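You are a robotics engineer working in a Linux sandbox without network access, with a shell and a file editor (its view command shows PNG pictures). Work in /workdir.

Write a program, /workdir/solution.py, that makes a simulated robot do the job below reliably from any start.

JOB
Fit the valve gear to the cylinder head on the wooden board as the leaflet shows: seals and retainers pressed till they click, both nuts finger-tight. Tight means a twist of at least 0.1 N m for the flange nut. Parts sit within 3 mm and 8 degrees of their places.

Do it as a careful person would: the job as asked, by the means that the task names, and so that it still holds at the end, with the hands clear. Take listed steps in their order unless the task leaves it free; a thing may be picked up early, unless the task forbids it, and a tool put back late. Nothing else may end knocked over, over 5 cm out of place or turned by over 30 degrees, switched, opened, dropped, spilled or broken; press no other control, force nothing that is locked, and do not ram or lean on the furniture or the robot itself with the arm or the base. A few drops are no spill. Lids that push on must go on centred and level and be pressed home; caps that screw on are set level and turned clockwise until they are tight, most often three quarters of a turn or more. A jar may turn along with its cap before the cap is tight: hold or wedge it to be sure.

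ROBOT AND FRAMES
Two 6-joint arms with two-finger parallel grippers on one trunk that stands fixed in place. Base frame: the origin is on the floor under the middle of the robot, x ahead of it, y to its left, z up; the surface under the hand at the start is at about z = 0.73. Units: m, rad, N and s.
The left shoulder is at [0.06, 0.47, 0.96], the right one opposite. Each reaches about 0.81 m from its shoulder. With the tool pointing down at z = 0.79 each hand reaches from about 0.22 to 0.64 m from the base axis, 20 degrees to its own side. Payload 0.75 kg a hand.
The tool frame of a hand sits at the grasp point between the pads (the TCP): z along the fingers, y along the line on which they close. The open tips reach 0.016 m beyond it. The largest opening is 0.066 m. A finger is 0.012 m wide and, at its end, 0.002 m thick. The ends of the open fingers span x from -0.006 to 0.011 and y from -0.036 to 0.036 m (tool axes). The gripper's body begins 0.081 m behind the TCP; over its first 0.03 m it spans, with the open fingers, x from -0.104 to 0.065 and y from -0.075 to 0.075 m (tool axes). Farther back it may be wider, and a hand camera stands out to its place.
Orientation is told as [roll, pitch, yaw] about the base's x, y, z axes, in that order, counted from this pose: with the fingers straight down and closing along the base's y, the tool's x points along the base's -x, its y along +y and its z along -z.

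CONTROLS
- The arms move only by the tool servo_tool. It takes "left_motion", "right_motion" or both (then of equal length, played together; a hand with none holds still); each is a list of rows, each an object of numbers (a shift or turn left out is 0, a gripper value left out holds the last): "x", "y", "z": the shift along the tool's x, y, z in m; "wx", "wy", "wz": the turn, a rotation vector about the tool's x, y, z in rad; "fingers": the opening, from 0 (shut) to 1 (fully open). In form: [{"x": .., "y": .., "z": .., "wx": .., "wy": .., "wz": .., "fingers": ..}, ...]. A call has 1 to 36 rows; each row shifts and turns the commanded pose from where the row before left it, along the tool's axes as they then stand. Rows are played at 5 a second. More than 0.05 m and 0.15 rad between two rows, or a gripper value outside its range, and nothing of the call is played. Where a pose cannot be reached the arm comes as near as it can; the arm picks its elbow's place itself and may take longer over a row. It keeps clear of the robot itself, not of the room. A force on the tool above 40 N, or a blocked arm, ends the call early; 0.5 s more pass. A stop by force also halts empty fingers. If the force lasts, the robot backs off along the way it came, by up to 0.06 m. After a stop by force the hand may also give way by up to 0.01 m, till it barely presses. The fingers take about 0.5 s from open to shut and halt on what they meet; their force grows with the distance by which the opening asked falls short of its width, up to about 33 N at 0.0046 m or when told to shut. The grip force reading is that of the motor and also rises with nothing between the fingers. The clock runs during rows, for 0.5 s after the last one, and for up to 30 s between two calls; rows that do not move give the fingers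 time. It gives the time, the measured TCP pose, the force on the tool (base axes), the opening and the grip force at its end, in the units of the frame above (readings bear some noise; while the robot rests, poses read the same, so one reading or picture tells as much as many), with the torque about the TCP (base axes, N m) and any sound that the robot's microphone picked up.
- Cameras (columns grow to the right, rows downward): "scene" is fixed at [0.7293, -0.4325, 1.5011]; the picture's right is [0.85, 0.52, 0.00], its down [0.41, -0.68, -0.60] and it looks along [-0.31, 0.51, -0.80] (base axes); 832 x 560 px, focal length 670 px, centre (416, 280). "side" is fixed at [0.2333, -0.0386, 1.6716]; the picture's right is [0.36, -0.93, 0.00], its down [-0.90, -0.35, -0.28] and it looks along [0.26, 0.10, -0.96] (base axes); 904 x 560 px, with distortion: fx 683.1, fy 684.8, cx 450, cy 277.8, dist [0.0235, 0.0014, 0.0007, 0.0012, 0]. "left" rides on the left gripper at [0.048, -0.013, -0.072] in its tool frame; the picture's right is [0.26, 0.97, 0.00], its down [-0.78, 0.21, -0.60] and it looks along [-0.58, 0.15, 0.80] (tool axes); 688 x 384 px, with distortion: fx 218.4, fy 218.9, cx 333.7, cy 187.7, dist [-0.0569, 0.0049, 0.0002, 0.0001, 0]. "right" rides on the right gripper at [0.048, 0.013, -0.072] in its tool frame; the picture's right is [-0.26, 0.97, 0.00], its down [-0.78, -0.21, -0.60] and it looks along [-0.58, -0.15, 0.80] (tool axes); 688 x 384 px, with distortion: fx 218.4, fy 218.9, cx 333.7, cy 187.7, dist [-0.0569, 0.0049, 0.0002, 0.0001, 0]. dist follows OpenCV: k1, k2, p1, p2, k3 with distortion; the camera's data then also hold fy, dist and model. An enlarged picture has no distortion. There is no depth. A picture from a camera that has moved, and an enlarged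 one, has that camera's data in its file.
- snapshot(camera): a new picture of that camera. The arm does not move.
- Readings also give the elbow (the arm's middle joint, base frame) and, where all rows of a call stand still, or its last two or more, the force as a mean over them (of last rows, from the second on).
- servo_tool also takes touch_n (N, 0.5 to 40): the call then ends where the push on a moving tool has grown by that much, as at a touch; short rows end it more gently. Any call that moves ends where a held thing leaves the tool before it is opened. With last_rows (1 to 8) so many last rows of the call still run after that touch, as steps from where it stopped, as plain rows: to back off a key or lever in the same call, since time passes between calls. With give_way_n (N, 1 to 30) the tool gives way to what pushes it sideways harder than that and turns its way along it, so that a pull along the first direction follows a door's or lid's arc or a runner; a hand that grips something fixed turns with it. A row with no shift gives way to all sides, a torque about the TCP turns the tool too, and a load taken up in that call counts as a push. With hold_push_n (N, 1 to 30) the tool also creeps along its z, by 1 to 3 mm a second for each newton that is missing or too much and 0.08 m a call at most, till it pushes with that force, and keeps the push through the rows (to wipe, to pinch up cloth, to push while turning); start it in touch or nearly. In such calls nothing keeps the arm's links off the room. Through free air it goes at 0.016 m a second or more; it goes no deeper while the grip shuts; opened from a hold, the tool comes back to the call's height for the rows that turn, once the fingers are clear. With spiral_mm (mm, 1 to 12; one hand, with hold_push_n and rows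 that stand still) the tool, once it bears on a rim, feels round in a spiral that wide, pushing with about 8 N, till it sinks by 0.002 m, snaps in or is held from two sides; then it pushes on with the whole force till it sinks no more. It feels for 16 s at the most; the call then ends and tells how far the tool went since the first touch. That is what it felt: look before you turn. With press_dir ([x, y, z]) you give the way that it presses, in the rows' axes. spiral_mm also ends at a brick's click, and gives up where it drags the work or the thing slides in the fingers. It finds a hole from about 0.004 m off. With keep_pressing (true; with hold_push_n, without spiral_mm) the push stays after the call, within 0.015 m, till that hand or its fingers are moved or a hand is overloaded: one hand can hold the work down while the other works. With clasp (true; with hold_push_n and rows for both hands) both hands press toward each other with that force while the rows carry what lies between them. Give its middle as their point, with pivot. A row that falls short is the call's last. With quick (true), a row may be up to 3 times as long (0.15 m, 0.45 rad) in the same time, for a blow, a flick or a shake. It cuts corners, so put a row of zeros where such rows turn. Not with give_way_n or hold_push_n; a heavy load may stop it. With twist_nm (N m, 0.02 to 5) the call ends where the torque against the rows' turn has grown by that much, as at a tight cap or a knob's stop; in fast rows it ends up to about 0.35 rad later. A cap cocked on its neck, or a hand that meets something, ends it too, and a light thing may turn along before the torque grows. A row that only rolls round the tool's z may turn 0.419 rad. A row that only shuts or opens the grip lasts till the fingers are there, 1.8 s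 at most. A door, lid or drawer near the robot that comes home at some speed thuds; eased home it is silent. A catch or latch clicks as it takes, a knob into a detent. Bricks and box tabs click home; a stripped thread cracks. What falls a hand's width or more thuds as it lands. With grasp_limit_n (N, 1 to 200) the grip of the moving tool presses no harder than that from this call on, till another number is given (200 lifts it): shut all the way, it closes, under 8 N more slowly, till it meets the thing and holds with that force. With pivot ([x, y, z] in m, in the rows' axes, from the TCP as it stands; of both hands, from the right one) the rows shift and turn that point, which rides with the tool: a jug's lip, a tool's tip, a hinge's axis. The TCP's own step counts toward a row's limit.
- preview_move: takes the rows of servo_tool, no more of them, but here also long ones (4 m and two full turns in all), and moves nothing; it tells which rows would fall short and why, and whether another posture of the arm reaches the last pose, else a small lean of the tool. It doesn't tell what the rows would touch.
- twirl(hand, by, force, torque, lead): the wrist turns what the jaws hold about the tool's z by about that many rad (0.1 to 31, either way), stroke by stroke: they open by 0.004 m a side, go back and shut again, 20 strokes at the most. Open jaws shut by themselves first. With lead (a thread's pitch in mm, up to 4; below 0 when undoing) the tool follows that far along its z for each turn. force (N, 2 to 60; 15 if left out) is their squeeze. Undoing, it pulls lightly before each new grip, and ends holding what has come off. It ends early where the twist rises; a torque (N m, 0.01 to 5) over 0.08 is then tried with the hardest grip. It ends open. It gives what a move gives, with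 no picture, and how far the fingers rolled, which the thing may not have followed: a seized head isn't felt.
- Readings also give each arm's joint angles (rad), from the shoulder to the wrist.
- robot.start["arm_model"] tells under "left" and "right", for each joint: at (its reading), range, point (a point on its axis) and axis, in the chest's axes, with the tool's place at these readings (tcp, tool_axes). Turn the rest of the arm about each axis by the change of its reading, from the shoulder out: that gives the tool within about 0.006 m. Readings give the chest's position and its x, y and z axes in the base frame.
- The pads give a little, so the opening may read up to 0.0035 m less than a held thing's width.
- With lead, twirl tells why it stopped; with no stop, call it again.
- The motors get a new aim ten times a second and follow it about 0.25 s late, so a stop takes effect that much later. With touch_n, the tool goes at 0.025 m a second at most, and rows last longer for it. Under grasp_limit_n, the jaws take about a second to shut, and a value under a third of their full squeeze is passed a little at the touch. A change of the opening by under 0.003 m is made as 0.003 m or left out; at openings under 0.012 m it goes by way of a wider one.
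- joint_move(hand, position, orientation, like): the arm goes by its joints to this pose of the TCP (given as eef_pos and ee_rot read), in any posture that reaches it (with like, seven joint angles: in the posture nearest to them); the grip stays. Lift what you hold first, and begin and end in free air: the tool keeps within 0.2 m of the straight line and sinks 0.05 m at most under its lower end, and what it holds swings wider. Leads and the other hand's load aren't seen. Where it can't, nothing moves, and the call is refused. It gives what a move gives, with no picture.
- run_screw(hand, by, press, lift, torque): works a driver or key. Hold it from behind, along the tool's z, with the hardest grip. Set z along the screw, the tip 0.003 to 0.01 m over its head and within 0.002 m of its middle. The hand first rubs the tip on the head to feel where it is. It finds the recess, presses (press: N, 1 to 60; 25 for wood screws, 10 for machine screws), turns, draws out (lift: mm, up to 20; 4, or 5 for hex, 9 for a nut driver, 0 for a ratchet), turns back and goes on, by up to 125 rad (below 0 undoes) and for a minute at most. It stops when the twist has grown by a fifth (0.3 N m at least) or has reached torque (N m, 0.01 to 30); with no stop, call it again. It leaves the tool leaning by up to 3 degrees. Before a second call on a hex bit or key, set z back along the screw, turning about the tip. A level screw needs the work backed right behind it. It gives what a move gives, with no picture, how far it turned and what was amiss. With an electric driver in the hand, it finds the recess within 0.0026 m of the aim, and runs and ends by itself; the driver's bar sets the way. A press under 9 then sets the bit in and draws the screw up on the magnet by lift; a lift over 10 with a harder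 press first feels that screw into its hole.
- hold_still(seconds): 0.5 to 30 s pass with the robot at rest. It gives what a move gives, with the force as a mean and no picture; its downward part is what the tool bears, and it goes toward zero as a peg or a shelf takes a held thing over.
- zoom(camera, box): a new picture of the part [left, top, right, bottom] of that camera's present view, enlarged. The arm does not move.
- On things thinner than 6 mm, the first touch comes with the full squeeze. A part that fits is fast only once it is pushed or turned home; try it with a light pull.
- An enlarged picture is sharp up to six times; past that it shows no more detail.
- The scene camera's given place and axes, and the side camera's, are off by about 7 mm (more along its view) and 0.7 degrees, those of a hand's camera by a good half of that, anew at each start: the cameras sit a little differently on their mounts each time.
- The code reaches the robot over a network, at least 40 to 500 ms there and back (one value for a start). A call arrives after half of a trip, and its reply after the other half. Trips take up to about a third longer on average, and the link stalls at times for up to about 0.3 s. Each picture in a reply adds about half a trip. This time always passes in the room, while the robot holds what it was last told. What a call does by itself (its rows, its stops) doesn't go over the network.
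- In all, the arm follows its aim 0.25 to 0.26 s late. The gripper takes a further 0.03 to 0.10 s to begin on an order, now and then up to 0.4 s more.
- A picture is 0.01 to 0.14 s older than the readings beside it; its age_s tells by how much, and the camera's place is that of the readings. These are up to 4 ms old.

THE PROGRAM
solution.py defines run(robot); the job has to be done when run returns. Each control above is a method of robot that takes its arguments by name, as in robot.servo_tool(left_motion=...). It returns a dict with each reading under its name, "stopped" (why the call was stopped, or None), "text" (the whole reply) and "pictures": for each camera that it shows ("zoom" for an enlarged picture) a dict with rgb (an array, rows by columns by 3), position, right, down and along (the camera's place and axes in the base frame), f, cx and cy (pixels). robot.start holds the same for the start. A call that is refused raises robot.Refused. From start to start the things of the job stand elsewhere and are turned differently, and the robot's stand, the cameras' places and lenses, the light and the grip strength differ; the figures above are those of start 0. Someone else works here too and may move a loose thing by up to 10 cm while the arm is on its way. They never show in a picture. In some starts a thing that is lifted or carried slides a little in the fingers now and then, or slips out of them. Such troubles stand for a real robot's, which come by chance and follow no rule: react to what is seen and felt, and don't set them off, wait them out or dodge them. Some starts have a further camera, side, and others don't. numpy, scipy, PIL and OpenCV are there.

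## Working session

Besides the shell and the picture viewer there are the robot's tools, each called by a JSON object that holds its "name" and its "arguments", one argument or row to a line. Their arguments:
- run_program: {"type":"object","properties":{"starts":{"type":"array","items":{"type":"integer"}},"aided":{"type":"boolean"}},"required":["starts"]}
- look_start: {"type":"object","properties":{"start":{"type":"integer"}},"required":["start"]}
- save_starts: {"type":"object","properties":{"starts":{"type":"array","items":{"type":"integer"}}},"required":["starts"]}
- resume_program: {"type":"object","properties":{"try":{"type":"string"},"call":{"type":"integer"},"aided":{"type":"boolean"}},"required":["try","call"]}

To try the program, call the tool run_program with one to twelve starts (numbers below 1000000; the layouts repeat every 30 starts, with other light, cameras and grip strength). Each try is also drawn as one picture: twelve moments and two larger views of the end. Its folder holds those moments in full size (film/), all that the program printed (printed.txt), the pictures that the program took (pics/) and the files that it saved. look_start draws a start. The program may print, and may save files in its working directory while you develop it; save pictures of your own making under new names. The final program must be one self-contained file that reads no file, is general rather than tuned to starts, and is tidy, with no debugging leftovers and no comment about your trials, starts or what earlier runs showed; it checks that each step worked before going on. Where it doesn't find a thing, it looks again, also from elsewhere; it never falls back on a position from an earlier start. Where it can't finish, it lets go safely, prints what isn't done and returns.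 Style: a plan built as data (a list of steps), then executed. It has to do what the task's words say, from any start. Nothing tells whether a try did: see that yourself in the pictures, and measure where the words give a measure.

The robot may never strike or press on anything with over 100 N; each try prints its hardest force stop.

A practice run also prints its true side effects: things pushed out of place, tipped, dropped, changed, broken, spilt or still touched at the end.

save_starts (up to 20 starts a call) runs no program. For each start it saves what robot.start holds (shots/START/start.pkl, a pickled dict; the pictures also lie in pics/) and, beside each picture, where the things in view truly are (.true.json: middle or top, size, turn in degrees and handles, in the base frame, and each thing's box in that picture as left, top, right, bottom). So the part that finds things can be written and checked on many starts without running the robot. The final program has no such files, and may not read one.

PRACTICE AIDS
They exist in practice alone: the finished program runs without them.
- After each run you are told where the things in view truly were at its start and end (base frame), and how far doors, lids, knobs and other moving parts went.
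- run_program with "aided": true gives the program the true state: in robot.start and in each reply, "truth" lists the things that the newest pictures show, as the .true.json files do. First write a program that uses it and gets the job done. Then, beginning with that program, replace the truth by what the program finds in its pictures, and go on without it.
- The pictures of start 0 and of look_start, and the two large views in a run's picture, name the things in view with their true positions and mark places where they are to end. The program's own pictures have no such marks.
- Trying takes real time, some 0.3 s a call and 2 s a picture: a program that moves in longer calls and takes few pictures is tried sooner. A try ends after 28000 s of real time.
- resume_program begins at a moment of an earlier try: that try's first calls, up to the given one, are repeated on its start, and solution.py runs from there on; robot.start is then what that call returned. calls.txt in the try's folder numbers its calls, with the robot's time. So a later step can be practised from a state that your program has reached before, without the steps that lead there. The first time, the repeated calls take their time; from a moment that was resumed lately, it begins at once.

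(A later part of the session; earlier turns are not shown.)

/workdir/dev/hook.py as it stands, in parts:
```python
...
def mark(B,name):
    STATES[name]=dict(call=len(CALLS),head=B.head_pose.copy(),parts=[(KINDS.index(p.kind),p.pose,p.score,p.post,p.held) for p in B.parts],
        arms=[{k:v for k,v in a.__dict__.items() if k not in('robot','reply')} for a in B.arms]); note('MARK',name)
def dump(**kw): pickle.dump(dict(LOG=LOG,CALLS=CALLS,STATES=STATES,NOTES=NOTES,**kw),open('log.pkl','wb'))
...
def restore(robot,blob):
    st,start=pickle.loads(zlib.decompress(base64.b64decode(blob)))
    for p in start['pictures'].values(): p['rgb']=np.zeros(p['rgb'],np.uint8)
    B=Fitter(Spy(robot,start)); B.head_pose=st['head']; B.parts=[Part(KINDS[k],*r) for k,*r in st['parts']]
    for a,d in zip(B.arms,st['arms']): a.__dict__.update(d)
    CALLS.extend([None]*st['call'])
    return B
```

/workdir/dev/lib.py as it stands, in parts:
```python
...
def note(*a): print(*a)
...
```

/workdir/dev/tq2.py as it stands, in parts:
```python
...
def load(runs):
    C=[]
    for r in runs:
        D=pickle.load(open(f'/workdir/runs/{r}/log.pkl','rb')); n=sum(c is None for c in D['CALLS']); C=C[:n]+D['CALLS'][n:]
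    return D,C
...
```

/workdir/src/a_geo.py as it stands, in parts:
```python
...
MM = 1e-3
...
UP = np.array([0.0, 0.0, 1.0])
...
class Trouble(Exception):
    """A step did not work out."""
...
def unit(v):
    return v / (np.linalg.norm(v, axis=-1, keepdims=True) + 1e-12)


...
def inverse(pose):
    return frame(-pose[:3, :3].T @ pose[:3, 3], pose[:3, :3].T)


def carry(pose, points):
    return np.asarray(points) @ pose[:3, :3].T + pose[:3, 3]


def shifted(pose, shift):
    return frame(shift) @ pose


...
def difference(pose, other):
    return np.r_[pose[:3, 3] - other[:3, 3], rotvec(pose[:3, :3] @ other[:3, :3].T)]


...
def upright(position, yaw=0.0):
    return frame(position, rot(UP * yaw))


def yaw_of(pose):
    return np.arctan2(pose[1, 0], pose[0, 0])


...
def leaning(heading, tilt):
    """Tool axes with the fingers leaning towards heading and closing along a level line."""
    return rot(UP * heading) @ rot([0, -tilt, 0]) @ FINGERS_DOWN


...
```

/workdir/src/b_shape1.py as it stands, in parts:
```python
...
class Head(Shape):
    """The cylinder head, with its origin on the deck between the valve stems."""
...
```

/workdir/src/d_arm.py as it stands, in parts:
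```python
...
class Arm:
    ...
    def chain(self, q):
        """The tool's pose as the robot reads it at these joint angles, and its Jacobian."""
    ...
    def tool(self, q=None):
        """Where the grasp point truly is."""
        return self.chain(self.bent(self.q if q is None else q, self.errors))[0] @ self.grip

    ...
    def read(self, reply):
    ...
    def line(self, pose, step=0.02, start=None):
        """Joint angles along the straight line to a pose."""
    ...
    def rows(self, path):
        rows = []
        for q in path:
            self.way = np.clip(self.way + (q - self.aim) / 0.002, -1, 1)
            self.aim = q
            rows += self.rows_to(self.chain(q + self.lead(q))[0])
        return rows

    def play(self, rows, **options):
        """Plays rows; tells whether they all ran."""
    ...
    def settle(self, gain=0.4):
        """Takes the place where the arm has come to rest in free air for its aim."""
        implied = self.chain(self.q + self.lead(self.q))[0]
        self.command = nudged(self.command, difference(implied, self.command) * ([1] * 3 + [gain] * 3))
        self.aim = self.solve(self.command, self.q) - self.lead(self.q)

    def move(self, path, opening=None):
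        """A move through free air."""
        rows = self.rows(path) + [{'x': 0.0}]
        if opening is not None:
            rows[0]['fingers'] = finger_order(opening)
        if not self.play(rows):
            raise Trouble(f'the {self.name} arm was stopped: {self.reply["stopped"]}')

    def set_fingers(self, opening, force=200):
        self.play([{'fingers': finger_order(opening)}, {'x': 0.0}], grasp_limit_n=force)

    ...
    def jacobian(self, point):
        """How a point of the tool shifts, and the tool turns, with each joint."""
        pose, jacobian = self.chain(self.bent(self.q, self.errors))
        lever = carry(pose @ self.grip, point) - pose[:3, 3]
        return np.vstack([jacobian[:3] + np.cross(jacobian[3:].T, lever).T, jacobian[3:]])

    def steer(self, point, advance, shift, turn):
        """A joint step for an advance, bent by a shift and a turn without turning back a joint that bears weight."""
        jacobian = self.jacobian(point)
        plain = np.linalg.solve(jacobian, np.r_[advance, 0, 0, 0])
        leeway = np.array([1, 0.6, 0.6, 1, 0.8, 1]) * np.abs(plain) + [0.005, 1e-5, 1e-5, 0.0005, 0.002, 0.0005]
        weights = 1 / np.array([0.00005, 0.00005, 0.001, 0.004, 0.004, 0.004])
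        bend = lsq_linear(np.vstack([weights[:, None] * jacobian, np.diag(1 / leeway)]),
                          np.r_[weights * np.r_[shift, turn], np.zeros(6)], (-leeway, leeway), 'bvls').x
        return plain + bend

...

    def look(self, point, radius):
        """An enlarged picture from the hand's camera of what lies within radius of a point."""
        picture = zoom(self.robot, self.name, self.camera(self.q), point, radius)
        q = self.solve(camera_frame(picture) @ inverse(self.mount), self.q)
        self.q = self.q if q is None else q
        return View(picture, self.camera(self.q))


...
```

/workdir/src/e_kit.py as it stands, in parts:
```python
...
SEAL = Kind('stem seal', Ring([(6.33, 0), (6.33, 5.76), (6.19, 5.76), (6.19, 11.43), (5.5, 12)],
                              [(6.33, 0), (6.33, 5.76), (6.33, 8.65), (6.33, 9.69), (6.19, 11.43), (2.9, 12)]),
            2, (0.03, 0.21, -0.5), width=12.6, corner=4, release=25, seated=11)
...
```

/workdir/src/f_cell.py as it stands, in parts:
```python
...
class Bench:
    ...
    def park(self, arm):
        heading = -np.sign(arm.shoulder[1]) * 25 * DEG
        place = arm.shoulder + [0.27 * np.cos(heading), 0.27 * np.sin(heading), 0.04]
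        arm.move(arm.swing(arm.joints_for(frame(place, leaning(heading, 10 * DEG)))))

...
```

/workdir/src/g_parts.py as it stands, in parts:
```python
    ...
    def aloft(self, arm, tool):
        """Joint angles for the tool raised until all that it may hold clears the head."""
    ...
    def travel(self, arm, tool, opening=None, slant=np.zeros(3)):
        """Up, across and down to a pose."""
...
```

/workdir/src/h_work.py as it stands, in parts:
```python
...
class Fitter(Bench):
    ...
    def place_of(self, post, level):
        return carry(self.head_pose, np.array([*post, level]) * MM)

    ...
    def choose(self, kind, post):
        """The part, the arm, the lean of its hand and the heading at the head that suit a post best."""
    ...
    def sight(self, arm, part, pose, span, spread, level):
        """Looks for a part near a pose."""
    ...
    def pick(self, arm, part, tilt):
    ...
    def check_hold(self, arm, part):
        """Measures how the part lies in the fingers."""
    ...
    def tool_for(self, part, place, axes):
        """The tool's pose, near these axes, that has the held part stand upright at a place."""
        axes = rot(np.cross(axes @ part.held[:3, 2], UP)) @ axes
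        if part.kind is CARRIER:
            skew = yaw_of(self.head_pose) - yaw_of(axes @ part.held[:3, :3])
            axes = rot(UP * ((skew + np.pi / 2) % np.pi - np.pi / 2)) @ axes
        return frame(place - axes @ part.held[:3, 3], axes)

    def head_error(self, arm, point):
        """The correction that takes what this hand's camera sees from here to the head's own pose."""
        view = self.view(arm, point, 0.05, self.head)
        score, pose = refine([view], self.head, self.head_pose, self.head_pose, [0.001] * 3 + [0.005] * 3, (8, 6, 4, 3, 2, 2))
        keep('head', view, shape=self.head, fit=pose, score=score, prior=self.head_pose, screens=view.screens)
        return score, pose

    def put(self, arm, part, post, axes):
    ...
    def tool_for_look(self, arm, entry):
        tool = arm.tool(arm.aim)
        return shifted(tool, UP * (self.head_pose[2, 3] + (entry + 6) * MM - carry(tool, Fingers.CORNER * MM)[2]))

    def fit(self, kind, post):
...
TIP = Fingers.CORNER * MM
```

```bash
cd /workdir; cat src/c_view.py src/f_cell.py
```

```text
# ---------------------------------------------------------------- pictures

def camera_frame(picture):
    return frame(picture['position'], square(np.c_[picture['right'], picture['down'], picture['along']]))


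class View:
    """An undistorted picture, the pose of its camera, and the things known to stand in its way."""

    def __init__(self, picture, pose, screens=()):
        self.image = picture['rgb'].astype(np.float32)
        self.f, self.centre = float(picture['f']), np.array([picture['cx'], picture['cy']]) - 0.5
        self.size = np.array(self.image.shape[1::-1])
        self.pose, self.screens, self.cache = pose, list(screens), {}
        level = cv2.blur(self.image.mean(2), (81, 81))[..., None]
        self.even = self.image * 130 / (level + 30)

    @property
    def eye(self):
        return self.pose[:3, 3]

    def project(self, points):
        local = (points - self.eye) @ self.pose[:3, :3]
        return self.centre + self.f * local[..., :2] / np.maximum(local[..., 2:], 1e-4)

    def ray(self, pixel):
        return unit(self.pose[:3, :3] @ np.r_[(pixel - self.centre) / self.f, 1])

    def shows(self, points):
        pixels = self.project(points)
        seen = ((pixels > 4) & (pixels < self.size - 4)).all(1)
        for shape, pose in self.screens:
            back = inverse(pose)
            seen &= ~shape.hides(carry(back, points) / MM, carry(back, self.eye) / MM)
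        return seen

    def trace(self, shape, pose, everything=False):
        """The edges of a shape at a pose: their places, their pixels and their normals in the picture."""
        points, ways = shape.edges(carry(inverse(pose), self.eye))
        points, ways = carry(pose, points), ways @ pose[:3, :3].T
        if not everything:
            seen = self.shows(points)
            points, ways = points[seen], ways[seen]
        pixels = self.project(points)
        along = unit(self.project(points + 1e-5 * ways) - pixels)
        return points, pixels, along[:, ::-1] * [-1, 1]

    def gradient(self, blur):
        if blur not in self.cache:
            soft = cv2.GaussianBlur(self.even, (0, 0), blur)
            self.cache[blur] = [cv2.Sobel(soft, -1, dx, 1 - dx, ksize=1) * (blur / 2) for dx in (1, 0)]
        return self.cache[blur]

    def match(self, pixels, normals, reach):
        """How far along each normal the likeliest edge lies, and how clear it is."""
        offsets = np.arange(-reach, reach + 0.01, 0.5)
        across, total = normals[:, ::-1] * [-1, 1], 0
        for side in (-2, 0, 2):
            places = ((pixels + side * across)[:, None] + offsets[:, None] * normals[:, None]).astype(np.float32)
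            for part, normal in zip(self.gradient(1.0 if reach < 6 else 1.5), normals.T):
                total = total + cv2.remap(part, places, None, cv2.INTER_LINEAR) * normal[:, None, None]
        slope = np.linalg.norm(total, axis=2) / 3
        mid = slope[:, 1:-1]
        peaks = np.where((mid >= slope[:, :-2]) & (mid > slope[:, 2:]), mid / (mid + 6), 0)
        best = (peaks * np.exp(-0.5 * (offsets[1:-1] / (0.6 * reach)) ** 2)).argmax(1)
        rows = np.arange(len(pixels))
        a, b, c = (slope[rows, best + k] for k in range(3))
        found = (peaks[rows, best] > 0) & (b > 2.5)
        offset = offsets[best + 1] + 0.25 * (a - c) / np.minimum(a - 2 * b + c, -1e-6)
        return np.where(found, offset, 0), np.where(found, b / (b + 6), 0)

    def pull(self, points, normals):
        """How many pixels each edge moves along its normal for each metre that its point moves."""
        local = (points - self.eye) @ self.pose[:3, :3]
        rate = np.c_[normals, -(normals * local[:, :2]).sum(1) / local[:, 2]] * self.f / local[:, 2:]
        return rate @ self.pose[:3, :3].T

    def flattened(self, corner, counts, step):
        """The picture as it lies on a level plane, rows along x."""
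        places = corner + step * grid(np.arange(counts[0]), np.arange(counts[1]), [0])
        pixels = self.project(places).reshape(counts[0], counts[1], 2).astype(np.float32)
        return cv2.remap(self.even, pixels, None, cv2.INTER_LINEAR, borderMode=cv2.BORDER_REPLICATE)


def edge_field(image, blur=1.0):
    """Each pixel's edge as a vector of twice its angle, of length 1 for a clear edge."""
    soft = cv2.GaussianBlur(image, (0, 0), 0.6)
    gx, gy = cv2.Sobel(soft, -1, 1, 0) / 8, cv2.Sobel(soft, -1, 0, 1) / 8
    field = np.dstack([(gx * gx - gy * gy).sum(2), (2 * gx * gy).sum(2)])
    return cv2.GaussianBlur(field / ((gx * gx + gy * gy).sum(2) + 100)[..., None], (0, 0), blur)


def stencil(pixels, normals, shape):
    pixels = np.rint(pixels).astype(int)
    inside = ((pixels >= 0) & (pixels < shape[1::-1])).all(1)
    doubled = np.c_[normals[:, 0] ** 2 - normals[:, 1] ** 2, 2 * normals[:, 0] * normals[:, 1]]
    mask = np.zeros((shape[0], shape[1], 2), np.float32)
    np.add.at(mask, (pixels[inside, 1], pixels[inside, 0]), doubled[inside] / len(pixels))
    return mask


def refine(views, shape, pose, prior, spread, reaches=(10, 7, 5, 3, 2, 2)):
    """Draws a pose onto the edges in the views. Gives the share of its edges that fit, and the pose."""
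    stiffness = np.diag(1 / np.square(spread))
    for reach in reaches:
        rates, gaps, weights = [], [], []
        for view in views:
            points, pixels, normals = view.trace(shape, pose)
            if len(points):
                gap, weight = view.match(pixels, normals, reach)
                pull = view.pull(points, normals)
                rates.append(np.c_[pull, np.cross(points - pose[:3, 3], pull)])
                gaps.append(gap)
                weights.append(weight)
        if sum(map(len, gaps)) < 20:
            return 0.0, pose
        rate, gap, weight = np.vstack(rates), np.concatenate(gaps), np.concatenate(weights)
        step, strayed = np.zeros(6), difference(pose, prior)
        for tolerance in reach * np.array([0.7, 0.45, 0.3, 0.25]):
            trust = weight / (1 + ((gap - rate @ step) / tolerance) ** 2) ** 2 / (2 * tolerance) ** 2
            step = np.linalg.solve(rate.T @ (trust[:, None] * rate) + stiffness,
                                   rate.T @ (trust * gap) - stiffness @ strayed)
        pose = nudged(pose, step)
    return float((weight * np.exp(-0.5 * (gap - rate @ step) ** 2)).mean()), pose


def locate(views, shape, guesses, span, spread, grain, level=False, best=3):
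    """Slides each guess over the first view by up to span, and refines the best of them."""
    view = views[0]
    scale = view.f / np.linalg.norm(carry(guesses[0], shape.middle) - view.eye)
    shrink = max(1.0, scale * grain)
    field = edge_field(cv2.resize(view.even, None, fx=1 / shrink, fy=1 / shrink, interpolation=cv2.INTER_AREA))
    border = int(scale * span / shrink) + 1
    padded = cv2.copyMakeBorder(field, border, border, border, border, cv2.BORDER_CONSTANT)
    ranked = []
    for guess in guesses:
        _, pixels, normals = view.trace(shape, guess, everything=not level and span > 0.01)
        if len(pixels) < 20:
            continue
        scores = cv2.matchTemplate(padded, stencil((pixels + 0.5) / shrink - 0.5, normals, field.shape), cv2.TM_CCORR)
        slide = np.array(np.unravel_index(scores.argmax(), scores.shape))[::-1] - border
        middle = carry(guess, shape.middle)
        ray = view.ray(view.project(middle) + shrink * slide)
        if level:
            pose = shifted(guess, view.eye + ray * (middle[2] - view.eye[2]) / ray[2] - middle)
        else:
            pose = turned(guess, view.eye, np.cross(unit(middle - view.eye), ray))
        ranked.append((scores.max(), pose))
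    ranked.sort(key=lambda entry: -entry[0])
    reaches = [r for r in (14, 10, 10, 7, 7) if r <= 3 * shrink + 4] + [5, 3, 2, 2]
    fits = [refine(views, shape, pose, pose, spread, reaches) for _, pose in ranked[:best]]
    return max(fits, key=lambda entry: entry[0], default=(0.0, guesses[0]))


def polish(views, shape, pose, prior, spread, step=0.0006):
    """Refines again from poses all round, so as not to hang on the wrong one of two close edges."""
    best = refine(views, shape, pose, prior, spread, (3, 2, 2))
    for _ in range(3):
        sight = unit(best[1][:3, 3] - views[0].eye)
        side = unit(np.cross(UP, sight))
        ways = [sign * way for sign in (-1, 1) for way in (side, np.cross(sight, side), 4 * sight)]
        trial = max((refine(views, shape, shifted(best[1], step * way), prior, spread, (6, 4, 3, 2, 2)) for way in ways),
                    key=lambda entry: entry[0])
        if trial[0] < best[0] + 0.01:
            break
        best = trial
    return best


def sweep(view, pattern, yaws, corner, counts, step):
    """How well a flat pattern of edges fits at each place of a level grid, for each yaw."""
    points, ways = pattern
    half = int(np.hypot(*points.T[:2]).max() * MM / step) + 2
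    origin = corner + np.array([-step * half, -step * half, points[0, 2] * MM])
    field = edge_field(view.flattened(origin, np.add(counts, 2 * half), step))
    scores = []
    for yaw in yaws:
        turn = rot(UP * yaw).T
        mask = stencil((points @ turn)[:, 1::-1] * MM / step + half, (ways @ turn)[:, :2] * [1, -1], (2 * half + 1,) * 2)
        scores.append(cv2.matchTemplate(field, mask, cv2.TM_CCORR))
    return np.array(scores)


def summits(scores, count, apart):
    """The places of the highest scores that lie apart from each other."""
    scores, found = scores.copy(), []
    for _ in range(count):
        i, j = np.unravel_index(scores.argmax(), scores.shape)
        found.append((i, j))
        scores[max(0, i - apart):i + apart + 1, max(0, j - apart):j + apart + 1] = -1
    return found


# ---------------------------------------------------------------- finding things

class Bench:
    """The robot and what it knows of the things before it."""

    def __init__(self, robot):
        self.robot = robot
        self.arms = [Arm(robot, name) for name in ('left', 'right')]
        self.fixed = [name for name in ('scene', 'side') if name in robot.start['pictures']]
        self.head, self.head_pose, self.sightings, self.parts = Head(), None, [], []

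    def park(self, arm):
        heading = -np.sign(arm.shoulder[1]) * 25 * DEG
        place = arm.shoulder + [0.27 * np.cos(heading), 0.27 * np.sin(heading), 0.04]
        arm.move(arm.swing(arm.joints_for(frame(place, leaning(heading, 10 * DEG)))))

    def fixed_view(self, name, point, radius):
        picture = zoom(self.robot, name, camera_frame(self.robot.start['pictures'][name]), point, radius)
        return View(picture, camera_frame(picture))

    def head_guesses(self, pose, eye, wide):
        middle = carry(pose, self.head.middle)
        sight = unit(middle - eye)
        side = unit(np.cross(UP, sight))
        steps = (-1, 0, 1) if wide else (0,)
        return [shifted(turned(pose, middle, 0.07 * (a * sight + b * side + c * np.cross(sight, side))), d * 0.011 * sight)
                for a, b, c, d in grid(steps, steps, steps, (-1, 0, 1))]

    def find_head(self):
        """Searches the table for the rim of the head, and checks each likely place from close by."""
        corner, counts, step = np.array([0.25, -0.45, TABLE + 0.012 + Head.HEIGHT * MM]), (340, 600), 0.0015
        middle, yaws = corner + [0.28, 0.45, 0], np.arange(0, 360, 8) * DEG
        lookers = [lambda p, r, name=name: self.fixed_view(name, p, r) for name in self.fixed]
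        for look in lookers + [arm.look for arm in self.arms]:
            scores = sweep(look(middle, 1.0), self.head.flat, yaws, corner, counts, step)
            for i, j in summits(scores.max(0), 4, 20):
                guess = upright(corner + [i * step, j * step, 0], yaws[scores[:, i, j].argmax()])
                view = look(carry(guess, self.head.middle), 0.085)
                guesses = [nudged(guess, np.r_[0, 0, 0, UP * a * DEG]) for a in (-4, 0, 4)]
                score, pose = locate([view], self.head, guesses, 0.012, [0.015] * 3 + [0.05] * 3, 0.0012)
                if score > 0.33:
                    self.head_pose = upright(pose[:3, 3], yaw_of(pose))
                    return
        raise Trouble('the cylinder head was not found')

    def adjust(self):
        """Fits both arms' errors and the head's pose to all the sightings of the head."""
        size, rough = len(Arm.DOUBT), np.r_[self.rough_head[:2, 3], TABLE + 0.068, yaw_of(self.rough_head)]
        doubt = np.r_[Arm.DOUBT, Arm.DOUBT, 0.03, 0.03, 0.01, 0.1]
        middle = frame(self.head.middle)

        def misfits(x):
            x = x * doubt
            head = upright(rough[:3] + x[-4:-1], rough[3] + x[-1]) @ middle
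            rows = [difference(self.arms[k].camera(q, x[k * size:(k + 1) * size]) @ seen @ middle, head)
                    for k, q, seen in self.sightings]
            return np.array(rows) / ([0.00015] * 3 + [0.0012] * 3)

        x = np.r_[self.arms[0].errors, self.arms[1].errors, self.head_pose[:3, 3] - rough[:3], 0] / doubt
        x = least_squares(lambda x: np.r_[misfits(x).ravel(), x], x, method='lm', xtol=1e-4, ftol=1e-4).x
        for k, arm in enumerate(self.arms):
            arm.errors = (x * doubt)[k * size:(k + 1) * size]
        self.head_pose = upright(rough[:3] + (x * doubt)[-4:-1], rough[3] + x[-1] * doubt[-1])
        return np.abs(misfits(x)).max(1)

    def calibrate(self):
        """Each hand looks at the head from several sides, which shows the errors of its readings."""
        self.rough_head = self.head_pose
        stations = ((0, 15, 0, 150), (0, 32, 0, 115), (-30, 40, 0, 120), (30, 40, 0, 120), (15, 25, 25, 130),
                    (-15, 25, -25, 130), (-35, 50, 0, 150), (25, 50, 0, 150), (0, 8, 0, 180))
        for k, arm in enumerate(self.arms):
            for swivel, tilt, roll, distance in stations:
                middle = carry(self.head_pose, self.head.middle)
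                heading = arm.heading_to(middle)
                axes = leaning(heading + swivel * DEG, tilt * DEG) @ rot(UP * roll * DEG)
                back = -axes[:, 2] * distance * MM
                for extra in (0, 0.02, 0.04, 0.06, 0.08):
                    q = arm.joints_for(frame(middle + back - extra * rot(UP * heading)[:, 0], axes))
                    if q is not None and q[2] > 0.6 and q[4] > 0.15:
                        break
                else:
                    continue
                arm.move(arm.swing(q), opening=WIDE)
                view = arm.look(middle, 0.075)
                few = sum(entry[0] == k for entry in self.sightings) < 3
                score, pose = locate([view], self.head, self.head_guesses(self.head_pose, view.eye, few),
                                     0.035 if few else 0.012, [0.015] * 3 + [0.06] * 3, 0.0012, best=5)
                if score > 0.4:
                    self.sightings.append((k, arm.q, inverse(view.pose) @ pose))
                    self.adjust()
            self.park(arm)
```

```bash
cd /workdir; cat src/g_parts.py src/h_work.py; cat dev/hook.py dev/e9.py dev/e10.py dev/rs.py dev/mk.sh
```

```text
    def view(self, arm, point, radius, target=None):
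        """A picture from a hand's camera, with all that may hide the target."""
        view = arm.look(point, radius)
        view.screens = [(Fingers(arm.width + 0.001), arm.tool())]
        for part in self.parts:
            pose = part.pose if part.held is None else arm.tool() @ part.held
            if part is not target and np.linalg.norm(pose[:3, 3] - point) < 0.1:
                view.screens.append((part.kind.shape, pose))
        if target is not self.head:
            view.screens.append((self.head, self.head_pose))
        return view

    def find_fingers(self, arm):
        """Measures where the fingertips are in the hand's camera."""
        views = []
        for opening in (0.045, 0.016):
            arm.set_fingers(opening)
            view = arm.look(carry(arm.tool(), [0, 0, 0.005]), 0.028)
            view.pose = inverse(arm.tool()) @ view.pose
            views.append((view, Fingers(arm.width)))
        poses = [refine([view], fingers, np.eye(4), np.eye(4), [0.001] * 3 + [0.004] * 3, (16, 12, 8, 6, 4, 3, 2, 2))
                 for view, fingers in views]
        steps = [difference(pose, np.eye(4)) for score, pose in poses if score > 0.3]
        note('fingers', [round(s, 2) for s, _ in poses], np.array(steps) * 1e3)
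        if steps:
            arm.grip = arm.grip @ nudged(np.eye(4), np.mean(steps, 0))
        arm.set_fingers(WIDE)

    @property
    def board(self):
        return self.head_pose[2, 3] - Head.HEIGHT * MM

    def spot(self, view, kind, middle, level):
        """What looks like parts of a kind that stand on a level round a point."""
        shape, step, counts = kind.shape, 0.0008, (380, 380)
        corner = np.r_[middle[:2] - step * counts[0] / 2, level]
        yaws = np.arange(0, shape.period, 0.2 * 0.012 / shape.radius) if kind in (NUT, CARRIER) else np.zeros(1)
        scores = sweep(view, shape.top, yaws, corner, counts, step)
        colours = kind.likeness(view.flattened(corner + UP * shape.height * 0.8, counts, step))
        colours = cv2.blur(colours, (int(kind.width * 0.7 * MM / step) | 1,) * 2)
        found = []
        for i, j in summits(scores.max(0) * (0.1 + colours), 5, 6):
            place = corner + [i * step, j * step, 0]
            if np.hypot(*(place - self.head_pose[:3, 3])[:2]) > 0.07 and view.shows(place[None] + shape.middle)[0]:
                turns = np.arange(8) * np.pi / 4 if kind in (INNER, OUTER) else [yaws[scores[:, i, j].argmax()]]
                score, pose = max((refine([view], shape, upright(place, yaw), upright(place, yaw),
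                                          [0.002, 0.002, 0.0005, 0.002, 0.002, 0.2], (4, 3, 2, 2)) for yaw in turns),
                                  key=lambda entry: entry[0])
                found.append(Part(kind, pose, score * min(1, 0.2 + 2 * float(colours[i, j]))))
        return [part for part in found if part.score > 0.3]

    def overlook(self, arm, middle, kinds):
        """Looks down on the place round a point, from as near above it as the arm comes."""
        heading = arm.heading_to(middle) * 0.7
        for back in np.arange(0.03, 0.2, 0.02):
            q = arm.posture(frame(middle + rot(UP * heading) @ [-back, 0, 0.16], leaning(heading, 6 * DEG)))
            if q is not None and q[2] > 0.6:
                self.travel(arm, arm.tool(q), WIDE)
                view = arm.look(middle, 0.12)
                view.screens = [(Fingers(arm.width), arm.tool())]
                keep('over', view)
                return [part for kind in kinds for part in self.spot(view, kind, middle, self.board + kind.stand * MM)]
        return []

    def survey(self, kinds):
        """Looks for the loose parts of these kinds, first beside the head and then farther round it."""
        self.parts = [part for part in self.parts if part.post is not None or part.kind not in kinds]
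        found = []
        for offsets in (((0, 0.15), (0.05, 0.19)), ((-0.1, 0.08), (-0.06, 0.27), (0.08, 0.08))):
            for arm in self.arms:
                for x, y in offsets:
                    middle = np.r_[self.head_pose[:2, 3] + [x, y * np.sign(arm.shoulder[1])], self.board]
                    found += self.overlook(arm, middle, kinds)
                self.park(arm)
            chosen = []
            for part in sorted(found, key=lambda part: -part.score):
                wanted = part.kind.count - sum(other.kind is part.kind for other in self.parts + chosen)
                if wanted and all(np.hypot(*(part.pose - other.pose)[:2, 3]) > 0.012 for other in chosen):
                    chosen.append(part)
            if all(sum(part.kind is kind for part in self.parts + chosen) == kind.count for kind in kinds):
                break
        self.parts += chosen

    # ------------------------------------------------------------ getting about

    def obstacles(self, without=None):
        things = [(self.head, self.head_pose)] + [(p.kind.shape, p.pose) for p in self.parts if p is not without and p.held is None]
        columns = []
        for shape, pose in things:
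            x, y, radius, top = shape.columns().T
            columns.append(np.insert(carry(pose, np.c_[x, y, top]), 2, radius, axis=1))
        return np.vstack(columns)

    def clearance(self, arm, tool, opening, columns):
        """How near the hand comes to each obstacle."""
        camera = carry(arm.mount, grid([-21, 0, 21], [-21, 0, 21], [-20, 3]) * MM)
        points = carry(tool, np.vstack([hand_skin(round(opening, 3)), camera]))
        points = points[points[:, 2] < columns[:, 3].max() + 0.02, None]
        beside = np.hypot(points[..., 0] - columns[:, 0], points[..., 1] - columns[:, 1]) - columns[:, 2]
        above = points[..., 2] - columns[:, 3]
        return np.where((beside > 0) & (above > 0), np.hypot(beside, above), np.maximum(beside, above)).min(0, initial=1)

    def stance(self, arm, grasp, place, rise, opening, headings, columns):
        """The best heading for a grasp at a place from where the hand can rise, and what speaks against it."""
        best = (np.inf, 0.0)
        apart = np.hypot(*(columns[:, :2] - place[:2]).T)
        columns = columns[(apart > 0.003) & (apart < 0.25)]
        for heading in headings:
            if np.cos(heading - arm.heading_to(place)) < 0.3:
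                continue
            tool = upright(place, heading) @ grasp
            low, high = arm.posture(tool), arm.posture(shifted(tool, UP * rise))
            if low is None or high is None:
                continue
            room = self.clearance(arm, tool, opening, columns).min()
            cost = 3 * np.exp(-room / 0.003) + np.exp((0.6 - high[2]) / 0.15) + np.exp((0.25 - low[4]) / 0.1) + 1.5 * low[3] ** 2
            best = min(best, (cost, heading))
        return best

    def aloft(self, arm, tool):
        """Joint angles for the tool raised until all that it may hold clears the head."""
        corner = carry(tool, Fingers.CORNER * MM)
        rise = max(0.0, self.head_pose[2, 3] + 0.105 - corner[2])
        for lean in np.arange(0, 25, 3) * DEG:
            q = arm.posture(shifted(turned(tool, corner, -lean * tool[:3, 1]), UP * rise))
            if q is not None:
                return q
        raise Trouble(f'out of the {arm.name} arm\'s reach')

    def travel(self, arm, tool, opening=None, slant=np.zeros(3)):
        """Up, across and down to a pose."""
        near = shifted(tool, (UP + slant) * 0.012)
        up, over = self.aloft(arm, arm.tool(arm.aim)), self.aloft(arm, near)
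        path = arm.line(arm.tool(up))
        path += arm.swing(over, path[-1]) + arm.line(near, start=over)
        arm.move(path + arm.line(tool, 0.005, path[-1]), opening)


@lru_cache(None)
def hand_skin(opening):
    return Fingers(opening).skin()


# ---------------------------------------------------------------- fitting the parts

class Fitter(Bench):
    """Picks the parts up and fits them to the head."""

    def place_of(self, post, level):
        return carry(self.head_pose, np.array([*post, level]) * MM)

    def entry(self, kind):
        return Head.STUD[-1][-1] if kind in (CARRIER, NUT) else Head.STEM[-1][-1]

    def headings(self, kind, yaw, keyed):
        period = kind.shape.period if keyed else 6 * DEG
        return yaw + np.arange(period / 2, 2 * np.pi, period)

    def pick_stance(self, arm, part, tilt):
        kind = part.kind
        return self.stance(arm, kind.grasp(tilt), part.pose[:3, 3], 0.04, kind.width * MM + 0.012,
                           self.headings(kind, yaw_of(part.pose), kind in (NUT, CARRIER)), self.obstacles(part))

    def choose(self, kind, post):
        """The part, the arm, the lean of its hand and the heading at the head that suit a post best."""
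        options = []
        for arm in self.arms:
            for tilt in np.array([25, 30, 35, 40]) * DEG:
                cost, heading = self.stance(arm, kind.grasp(tilt), self.place_of(post, kind.release),
                                            (self.entry(kind) + 12 - kind.release) * MM, kind.width * MM + 0.005,
                                            self.headings(kind, yaw_of(self.head_pose), kind is CARRIER), self.obstacles())
                for part in self.parts:
                    if part.kind is kind and part.post is None and cost < 10 and np.linalg.norm(part.pose[:3, 3] - arm.shoulder) < 0.72:
                        options.append((cost + self.pick_stance(arm, part, tilt)[0] + 3 * tilt, part, arm, tilt, heading))
        options = [option for option in options if option[0] < np.inf]
        if not options:
            raise Trouble(f'no {kind.name} was found within reach')
        note('choose', kind.name, post, [(round(float(o[0]), 1), o[2].name[0], round(o[3] / DEG), round(o[4] / DEG) % 360) for o in sorted(options, key=lambda o: o[0])[:3]])
        return min(options, key=lambda option: option[0])[1:]

    def sight(self, arm, part, pose, span, spread, level):
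        """Looks for a part near a pose."""
        shape = part.kind.shape
        view = self.view(arm, carry(pose, shape.middle), max(shape.radius, shape.height / 2) * 1.15 + span, part)
        turns = np.arange(-4, 4) * np.pi / 4 if part.kind in (INNER, OUTER) and span > 0.004 else [0]
        score, found = locate([view], shape, [pose @ upright([0, 0, 0], turn) for turn in turns], span, spread, 0.0003, level)
        score, found = polish([view], shape, found, frame(pose[:3, 3], pose[:3, :3] @ rot(UP * yaw_of(inverse(pose) @ found))), spread)
        keep(part.kind.name, view, shape=shape, fit=found, score=score, prior=pose, screens=view.screens)
        return score, found

    def pick(self, arm, part, tilt):
        kind = part.kind
        opening = kind.width * MM + 0.012

        def grasp():
            cost, heading = self.pick_stance(arm, part, tilt)
            if cost == np.inf:
                raise Trouble(f'the {kind.name} is out of reach')
            return heading

        heading = grasp()
        above = kind.shape.height - kind.corner * MM + 0.004
        slant = rot(UP * heading) @ [-0.8 * np.tan(tilt), 0, 0]
        self.travel(arm, upright(part.pose[:3, 3] + (UP + slant) * (above + 0.012), heading) @ kind.grasp(tilt), opening, slant)
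        for rise, span in ((above, 0.008), (0, 0.003)):
            prior = upright(np.r_[part.pose[:2, 3], self.board + kind.stand * MM], yaw_of(part.pose))
            score, pose = self.sight(arm, part, prior, span, [0.004, 0.004, 0.0007, 0.005, 0.005, 0.2], True)
            note('see', round(score, 2), difference(pose, prior) * 1e3)
            if score < 0.35:
                raise Trouble(f'the {kind.name} is not where it was seen')
            if kind in (NUT, CARRIER):
                heading += difference(pose, part.pose)[5]
            part.pose = pose
            goal = upright(pose[:3, 3] + (UP + slant) * rise, heading) @ kind.grasp(tilt)
            if not arm.lower(goal, TIP, slant, 0.008):
                raise Trouble(f'the hand did not get down to the {kind.name}')
            note('  at', difference(arm.tool(), goal) * 1e3)
        arm.set_fingers(0, GRIP)
        part.held = inverse(arm.tool()) @ part.pose
        note('shut', arm.width, arm.reply[arm.name + '_grip_force'], part.held[:3, 3] * 1e3)
        self.check_hold(arm, part)
        arm.move(arm.line(shifted(arm.tool(arm.aim), UP * 0.02), 0.004))
        self.check_hold(arm, part)

    def check_hold(self, arm, part):
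        """Measures how the part lies in the fingers."""
        kind = part.kind
        if arm.width < kind.width * MM - 0.005:
            raise Trouble(f'the {kind.name} is not in the fingers')
        score, pose = self.sight(arm, part, arm.tool() @ part.held, 0.003, [0.001] * 3 + [0.05] * 3, False)
        held = inverse(arm.tool()) @ pose
        note('hold', round(score, 2), arm.width, held[:3, 3] * 1e3, difference(held, part.held) * 1e3)
        part.held = held

    def tool_for(self, part, place, axes):
        """The tool's pose, near these axes, that has the held part stand upright at a place."""
        axes = rot(np.cross(axes @ part.held[:3, 2], UP)) @ axes
        if part.kind is CARRIER:
            skew = yaw_of(self.head_pose) - yaw_of(axes @ part.held[:3, :3])
            axes = rot(UP * ((skew + np.pi / 2) % np.pi - np.pi / 2)) @ axes
        return frame(place - axes @ part.held[:3, 3], axes)

    def head_error(self, arm, point):
        """The correction that takes what this hand's camera sees from here to the head's own pose."""
        view = self.view(arm, point, 0.05, self.head)
        score, pose = refine([view], self.head, self.head_pose, self.head_pose, [0.001] * 3 + [0.005] * 3, (8, 6, 4, 3, 2, 2))
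        keep('head', view, shape=self.head, fit=pose, score=score, prior=self.head_pose, screens=view.screens)
        return score, pose

    def put(self, arm, part, post, axes):
        kind, entry = part.kind, self.entry(part.kind)
        self.travel(arm, self.tool_for(part, self.place_of(post, entry + 12), axes))
        for level in (entry + 3, kind.release):
            self.check_hold(arm, part)
            score, head = self.head_error(arm, self.place_of(post, entry - 10))
            place = carry(head, np.array([*post, level]) * MM)
            goal = self.tool_for(part, place, axes)
            note('head', round(score, 2), (carry(head, np.array([*post, entry]) * MM) - self.place_of(post, entry)) * 1e3, 'off', difference(arm.tool(), goal) * 1e3)
            done = arm.lower(goal, part.held[:3, 3])
            note('down', done, difference(arm.tool(), goal) * 1e3)
        self.check_hold(arm, part)
        arm.set_fingers(kind.width * MM + 0.006)
        part.held, part.post, part.pose = None, post, upright(self.place_of(post, kind.seated), yaw_of(arm.tool() @ part.held))
        arm.move(arm.line(self.tool_for_look(arm, entry), 0.01))
        score, pose = self.sight(arm, part, part.pose, 0.012, [0.001, 0.001, 0.01, 0.05, 0.05, 0.3], False)
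        score2, head = self.head_error(arm, self.place_of(part.post, 30))
        note('seated', round(score, 2), (inverse(head) @ pose)[:3, 3] * 1e3)
        part.pose[2, 3] = (self.head_pose @ inverse(head) @ pose)[2, 3]

    def press(self, arm, part, axes):
        kind, top = part.kind, part.pose[2, 3] + part.kind.shape.height
        arm.set_fingers(0.013)
        score, head = self.head_error(arm, self.place_of(part.post, 30))
        place = np.r_[carry(head, np.array([*part.post, 20]) * MM)[:2], top]
        goal = frame(place - axes @ TIP, axes)
        note('head', round(score, 2), difference(head, self.head_pose) * 1e3)
        done = arm.lower(shifted(goal, UP * 0.004), TIP)
        note('above', done, arm.miss(goal, TIP) * 1e3)
        arm.set_fingers(0.007)
        done = arm.lower(shifted(goal, -UP * 0.006), TIP, slack=0.004)
        note('touch', done, arm.miss(goal, TIP) * 1e3, arm.width)
        keep('press', self.view(arm, place, 0.025))
        for force in (6, 10, 14, 18, 22, 26):
            done = arm.press(force, TIP)
            note('press', force, done, arm.miss(goal, TIP) * 1e3, arm.reply[arm.name + '_contact_force'], arm.reply[arm.name + '_ft_torque'])
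            if 'click' in arm.reply['text'] or not done:
                note(arm.reply['text'][:150], '...', arm.reply['text'][-200:], list(arm.reply)[-4:])
                break
        keep('press', self.view(arm, place, 0.025))
        arm.move(arm.swing(arm.q) + arm.line(shifted(goal, UP * 0.006), start=arm.q))
        arm.set_fingers(0.025)
        arm.move(arm.line(self.tool_for_look(arm, 46), 0.01))
        score, pose = self.sight(arm, part, part.pose, 0.004, [0.001, 0.001, 0.01, 0.05, 0.05, 0.3], False)
        score, head = self.head_error(arm, self.place_of(part.post, 30))
        note('pressed', round(score, 2), (inverse(head) @ pose)[:3, 3] * 1e3, difference(head, self.head_pose) * 1e3)

    def tool_for_look(self, arm, entry):
        tool = arm.tool(arm.aim)
        return shifted(tool, UP * (self.head_pose[2, 3] + (entry + 6) * MM - carry(tool, Fingers.CORNER * MM)[2]))

    def fit(self, kind, post):
        part, arm, tilt, heading = self.choose(kind, post)
        self.pick(arm, part, tilt)
        self.put(arm, part, post, leaning(heading, tilt))
        if kind in (SEAL, RETAINER):
            self.press(arm, part, leaning(heading, tilt))
        arm.move(arm.line(arm.tool(self.aloft(arm, arm.tool(arm.aim)))))
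        self.park(arm)


GRIP = 200
TIP = Fingers.CORNER * MM

import pickle, time, base64, zlib
np.set_printoptions(precision=1, suppress=True, linewidth=200)
LOG=[]; CALLS=[]; NOTES=[]
def note(*a):
    t=' '.join(str(x) for x in a); NOTES.append(f'{len(CALLS):4d} {t}'); print(NOTES[-1])
def pack(x):
    if isinstance(x,Fingers): return ('F',x.opening*MM)
    if isinstance(x,Head): return ('H',)
    return ('K',[k.shape for k in KINDS].index(x))
def keep(tag,view,**kw):
    if 'shape' in kw: kw['shape']=pack(kw['shape'])
    kw['screens']=[(pack(s),p) for s,p in view.screens]
    LOG.append(dict(tag=tag,call=len(CALLS),pic=dict(rgb=view.image.astype(np.uint8),f=view.f,cx=view.centre[0]+.5,cy=view.centre[1]+.5),pose=view.pose,**kw))
STATES={}
def mark(B,name):
    STATES[name]=dict(call=len(CALLS),head=B.head_pose.copy(),parts=[(KINDS.index(p.kind),p.pose,p.score,p.post,p.held) for p in B.parts],
        arms=[{k:v for k,v in a.__dict__.items() if k not in('robot','reply')} for a in B.arms]); note('MARK',name)
def dump(**kw): pickle.dump(dict(LOG=LOG,CALLS=CALLS,STATES=STATES,NOTES=NOTES,**kw),open('log.pkl','wb'))
class Spy:
    def __init__(s,robot,start=None): s.r=robot; s.start=start or robot.start; s.Refused=robot.Refused
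    def __getattr__(s,n):
        def f(**kw):
            r=getattr(s.r,n)(**kw); CALLS.append((n,kw,{k:v for k,v in r.items() if k!='pictures'}))
            if r.get('stopped'): note('STOP',r['stopped'])
            for k in r:
                if 'sound' in k or 'mic' in k: note('SOUND',k,r[k])
            return r
        return f
def restore(robot,blob):
    st,start=pickle.loads(zlib.decompress(base64.b64decode(blob)))
    for p in start['pictures'].values(): p['rgb']=np.zeros(p['rgb'],np.uint8)
    B=Fitter(Spy(robot,start)); B.head_pose=st['head']; B.parts=[Part(KINDS[k],*r) for k,*r in st['parts']]
    for a,d in zip(B.arms,st['arms']): a.__dict__.update(d)
    CALLS.extend([None]*st['call'])
    return B
def run(robot):
    B=Fitter(Spy(robot))
    try:
        for a in B.arms: B.park(a)
        B.find_head(); B.calibrate()
        for a in B.arms:
            B.overlook(a,np.r_[B.head_pose[:2,3]+[0,.15*np.sign(a.shoulder[1])],B.board],[]); B.find_fingers(a)
        t=time.process_time(); B.survey(KINDS); note('survey',time.process_time()-t,B.head_pose[:3,3]*1e3)
        for p in B.parts: note(p.kind.name,round(p.score,2),(p.pose[:3,3]-B.head_pose[:3,3])*1e3)
        for kind in (SEAT,SEAL):
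            for post in Head.STEMS[::-1]:
                mark(B,f'{kind.name}{post[0]}'); B.fit(kind,post)
        mark(B,'end')
    finally: dump(start=robot.start)
def run(robot):
    B=restore(robot,BLOB)
    for a in B.arms: a.command=BLOBC[a.name]
    try:
        for kind in (SEAL,INNER):
            for post in Head.STEMS[::-1]:
                mark(B,f'{kind.name}{post[0]}'); B.fit(kind,post)
        mark(B,'end')
    finally: dump(start=B.robot.start)
# rs.py RUN STATE eN : build solution.py resuming from a marked state; prints the call number
import sys,pickle,base64,zlib,subprocess
D=pickle.load(open(f'/workdir/runs/{sys.argv[1]}/log.pkl','rb')); st=D['STATES'][sys.argv[2]]; start=dict(D['start'])
start['pictures']={k:dict(p,rgb=p['rgb'].shape) for k,p in start['pictures'].items()}
subprocess.run(['/workdir/dev/mk.sh',sys.argv[3]])
open('/workdir/solution.py','a').write('\nBLOB=%r\n'%base64.b64encode(zlib.compress(pickle.dumps((st,start)))))
print('call',st['call'])
#!/bin/bash
cd /workdir; cat src/[a-y]_*.py dev/hook.py dev/$1.py > solution.py; python3 -m pyflakes solution.py 2>/dev/null; python3 -c "import ast;ast.parse(open('solution.py').read())"
```

View /workdir/start0/pics/000_scene.png

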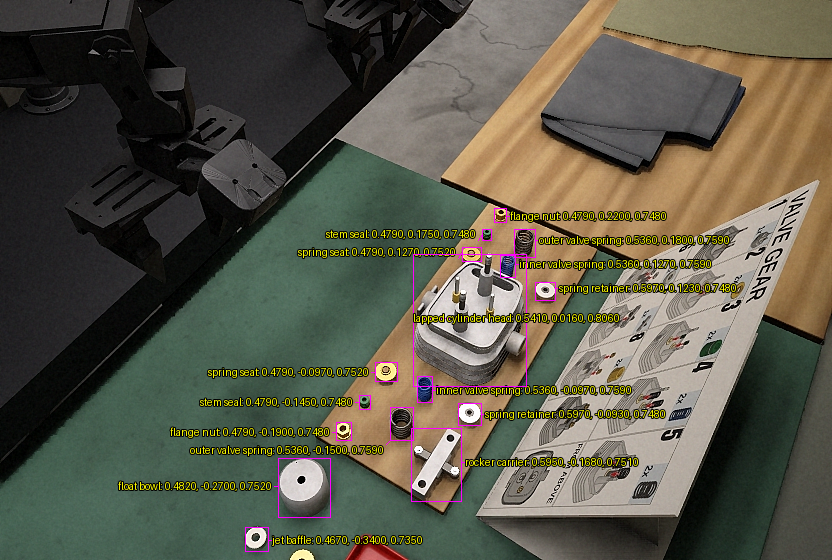

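```bash
cd /workdir; python3 - <<'E'
import re
s=open('src/d_arm.py').read()
a=s.index('    def steer(self'); b=s.index('    def look(self')
new='''    def hover(self, goal, point, tolerance, slant=np.zeros(3)):
        """Comes down to a pose, the same way each time, till the readings say that it is there."""
        aside = np.cross(UP, unit(goal[:3, 3] - self.shoulder)) * 0.003
        for _ in range(5):
            miss = self.miss(goal, point)
            note('  hover', miss * 1e3)
            if np.hypot(*(miss - slant * miss[2])[:2]) < tolerance and abs(miss[2]) < 0.002:
                return
            path = self.line(shifted(goal, (UP + slant) * 0.012 + aside), 0.008)
            self.move(path + self.line(goal, 0.004, path[-1]))

    def lag(self, point):
        """How far a point of the tool stays above where it is aimed."""
        return self.miss(self.tool(self.aim), point)[2]

    def lower(self, point, level, slack, slant=np.zeros(3)):
        """Goes down in short steps till a point of the tool is at a level. Tells whether it got there."""
        while (height := carry(self.tool(), point)[2] - level) > 0.0007:
            drop = max(height / np.ceil(height / 0.0036), 0.0015)
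            if self.lag(point) > slack or not self.play(self.rows(self.line(shifted(self.tool(self.aim), -(UP + slant) * drop)))):
                return False
        return True

    def wiggle(self, point, radius):
        """Circles a point of the tool about its aim, with the joints that turn most freely."""
        centre, free = self.aim, [0, 4]
        rates = np.linalg.inv(self.jacobian(point)[:2, free])
        path = np.tile(centre, (17, 1))
        angles = np.arange(16) * np.pi / 4
        path[:-1, free] += radius * np.c_[np.cos(angles), np.sin(angles)] @ rates.T * [2, 1]
        return self.play(self.rows(path))

'''
s=s[:a]+new+s[b:]
s=s.replace('''            raise Trouble(f'the {self.name} arm was stopped: {self.reply["stopped"]}')
''','''            raise Trouble(f'the {self.name} arm was stopped: {self.reply["stopped"]}')
        self.settle()
''')
open('src/d_arm.py','w').write(s)
s=open('src/h_work.py').read()
s=s.replace('''            if not arm.lower(goal, TIP, slant, 0.008):
                raise Trouble(f'the hand did not get down to the {kind.name}')
''','''            if rise:
                arm.hover(goal, TIP, 0.0008, slant)
            elif not arm.lower(TIP, carry(goal, TIP)[2], 0.008, slant):
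                raise Trouble(f'the hand did not get down to the {kind.name}')
''')
a=s.index('    def put(self'); b=s.index('    def tool_for_look')
s=s[:a]+'''    def put(self, arm, part, post, axes):
        kind, entry = part.kind, self.entry(part.kind)
        self.travel(arm, self.tool_for(part, self.place_of(post, entry + 6), axes))
        self.check_hold(arm, part)
        score, head = self.head_error(arm, self.place_of(post, entry - 10))
        note('head', round(score, 2), (carry(head, np.array([*post, entry]) * MM) - self.place_of(post, entry)) * 1e3)
        foot = part.held[:3, 3]
        goal = self.tool_for(part, carry(head, np.array([*post, entry + 4]) * MM), axes)
        arm.hover(goal, foot, 0.0006)
        level = head[2, 3] + kind.release * MM
        for radius in (0, 0.001, 0.002, 0.003):
            if radius:
                arm.wiggle(foot, radius)
            done = arm.lower(foot, level, 0.009)
            note('down', radius, done, carry(inverse(head) @ arm.tool(), foot) * 1e3, 'lag', round(arm.lag(foot) * 1e3, 1))
            if done:
                break
        self.check_hold(arm, part)
        score, head = self.head_error(arm, self.place_of(post, entry - 10))
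        note('foot', round(score, 2), (inverse(head) @ arm.tool() @ part.held)[:3, 3] * 1e3)
        return head

    def let_go(self, arm, part, post):
        kind = part.kind
        arm.set_fingers(kind.width * MM + 0.006)
        part.held, part.post, part.pose = None, post, upright(self.place_of(post, kind.seated), yaw_of(arm.tool() @ part.held))
        arm.settle()
        arm.move(arm.line(self.tool_for_look(arm, self.entry(kind)), 0.01))
        score, pose = self.sight(arm, part, part.pose, 0.012, [0.001, 0.001, 0.01, 0.05, 0.05, 0.3], False)
        score2, head = self.head_error(arm, self.place_of(part.post, 30))
        note('seated', round(score, 2), (inverse(head) @ pose)[:3, 3] * 1e3, 'head', round(score2, 2), difference(head, self.head_pose) * 1e3)
        part.pose[2, 3] = (self.head_pose @ inverse(head) @ pose)[2, 3]

'''+s[b:]
a=s.index('    def fit(self'); b=s.index('GRIP = 200')
s=s[:a]+'\n'+s[b:]
open('src/h_work.py','w').write(s)
E
cat > dev/e12.py <<'E'
def builtin(B,arm,foot,head,F,**kw):
    d=(-UP)@arm.command[:3,:3]
    r=B.robot.servo_tool(**{arm.name+'_motion':[{'x':0.0}]*10},hold_push_n=F,press_dir=d.tolist(),**kw); arm.read(r)
    note('push',F,carry(inverse(head)@arm.tool(),foot)*1e3,r[arm.name+'_contact_force'],r.get(arm.name+'_mean force'),r['text'][:200].replace('\n','|'),'...',r['text'][-200:].replace('\n','|'))
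    return r
def run(robot):
    B=restore(robot,BLOB)
    for a in B.arms: a.read(robot.start); a.settle(1)
    try:
        for kind in (SEAL,):
            for post in Head.STEMS[::-1]:
                mark(B,f'{kind.name}{post[0]}')
                part,arm,tilt,heading=B.choose(kind,post)
                B.pick(arm,part,tilt); head=B.put(arm,part,post,leaning(heading,tilt)); foot=part.held[:3,3]
                done=arm.lower(foot,head[2,3]+.005,.006); note('touch',done,carry(inverse(head)@arm.tool(),foot)*1e3)
                mark(B,f'touch{post[0]}')
                for F in (8,16,24):
                    r=builtin(B,arm,foot,head,F)
                    if 'click' in r['text']: break
                B.check_hold(arm,part)
                arm.command=arm.chain(arm.q)[0]; arm.aim=arm.q
                B.let_go(arm,part,post)
                arm.move(arm.line(arm.tool(B.aloft(arm,arm.tool(arm.aim))))); B.park(arm)
        mark(B,'end')
    finally: dump(start=B.robot.start)
E
python3 - <<'E'
import pickle
D=pickle.load(open('/workdir/runs/014_start12/log.pkl','rb')); print({k:v['call'] for k,v in D['STATES'].items()})
E
python3 dev/rs.py 014_start12 'stem seal24.0' e12
```

```text
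{'spring seat24.0': 77, 'spring seat-24.0': 121, 'stem seal24.0': 162, 'stem seal-24.0': 194, 'end': 234}
call 162
```

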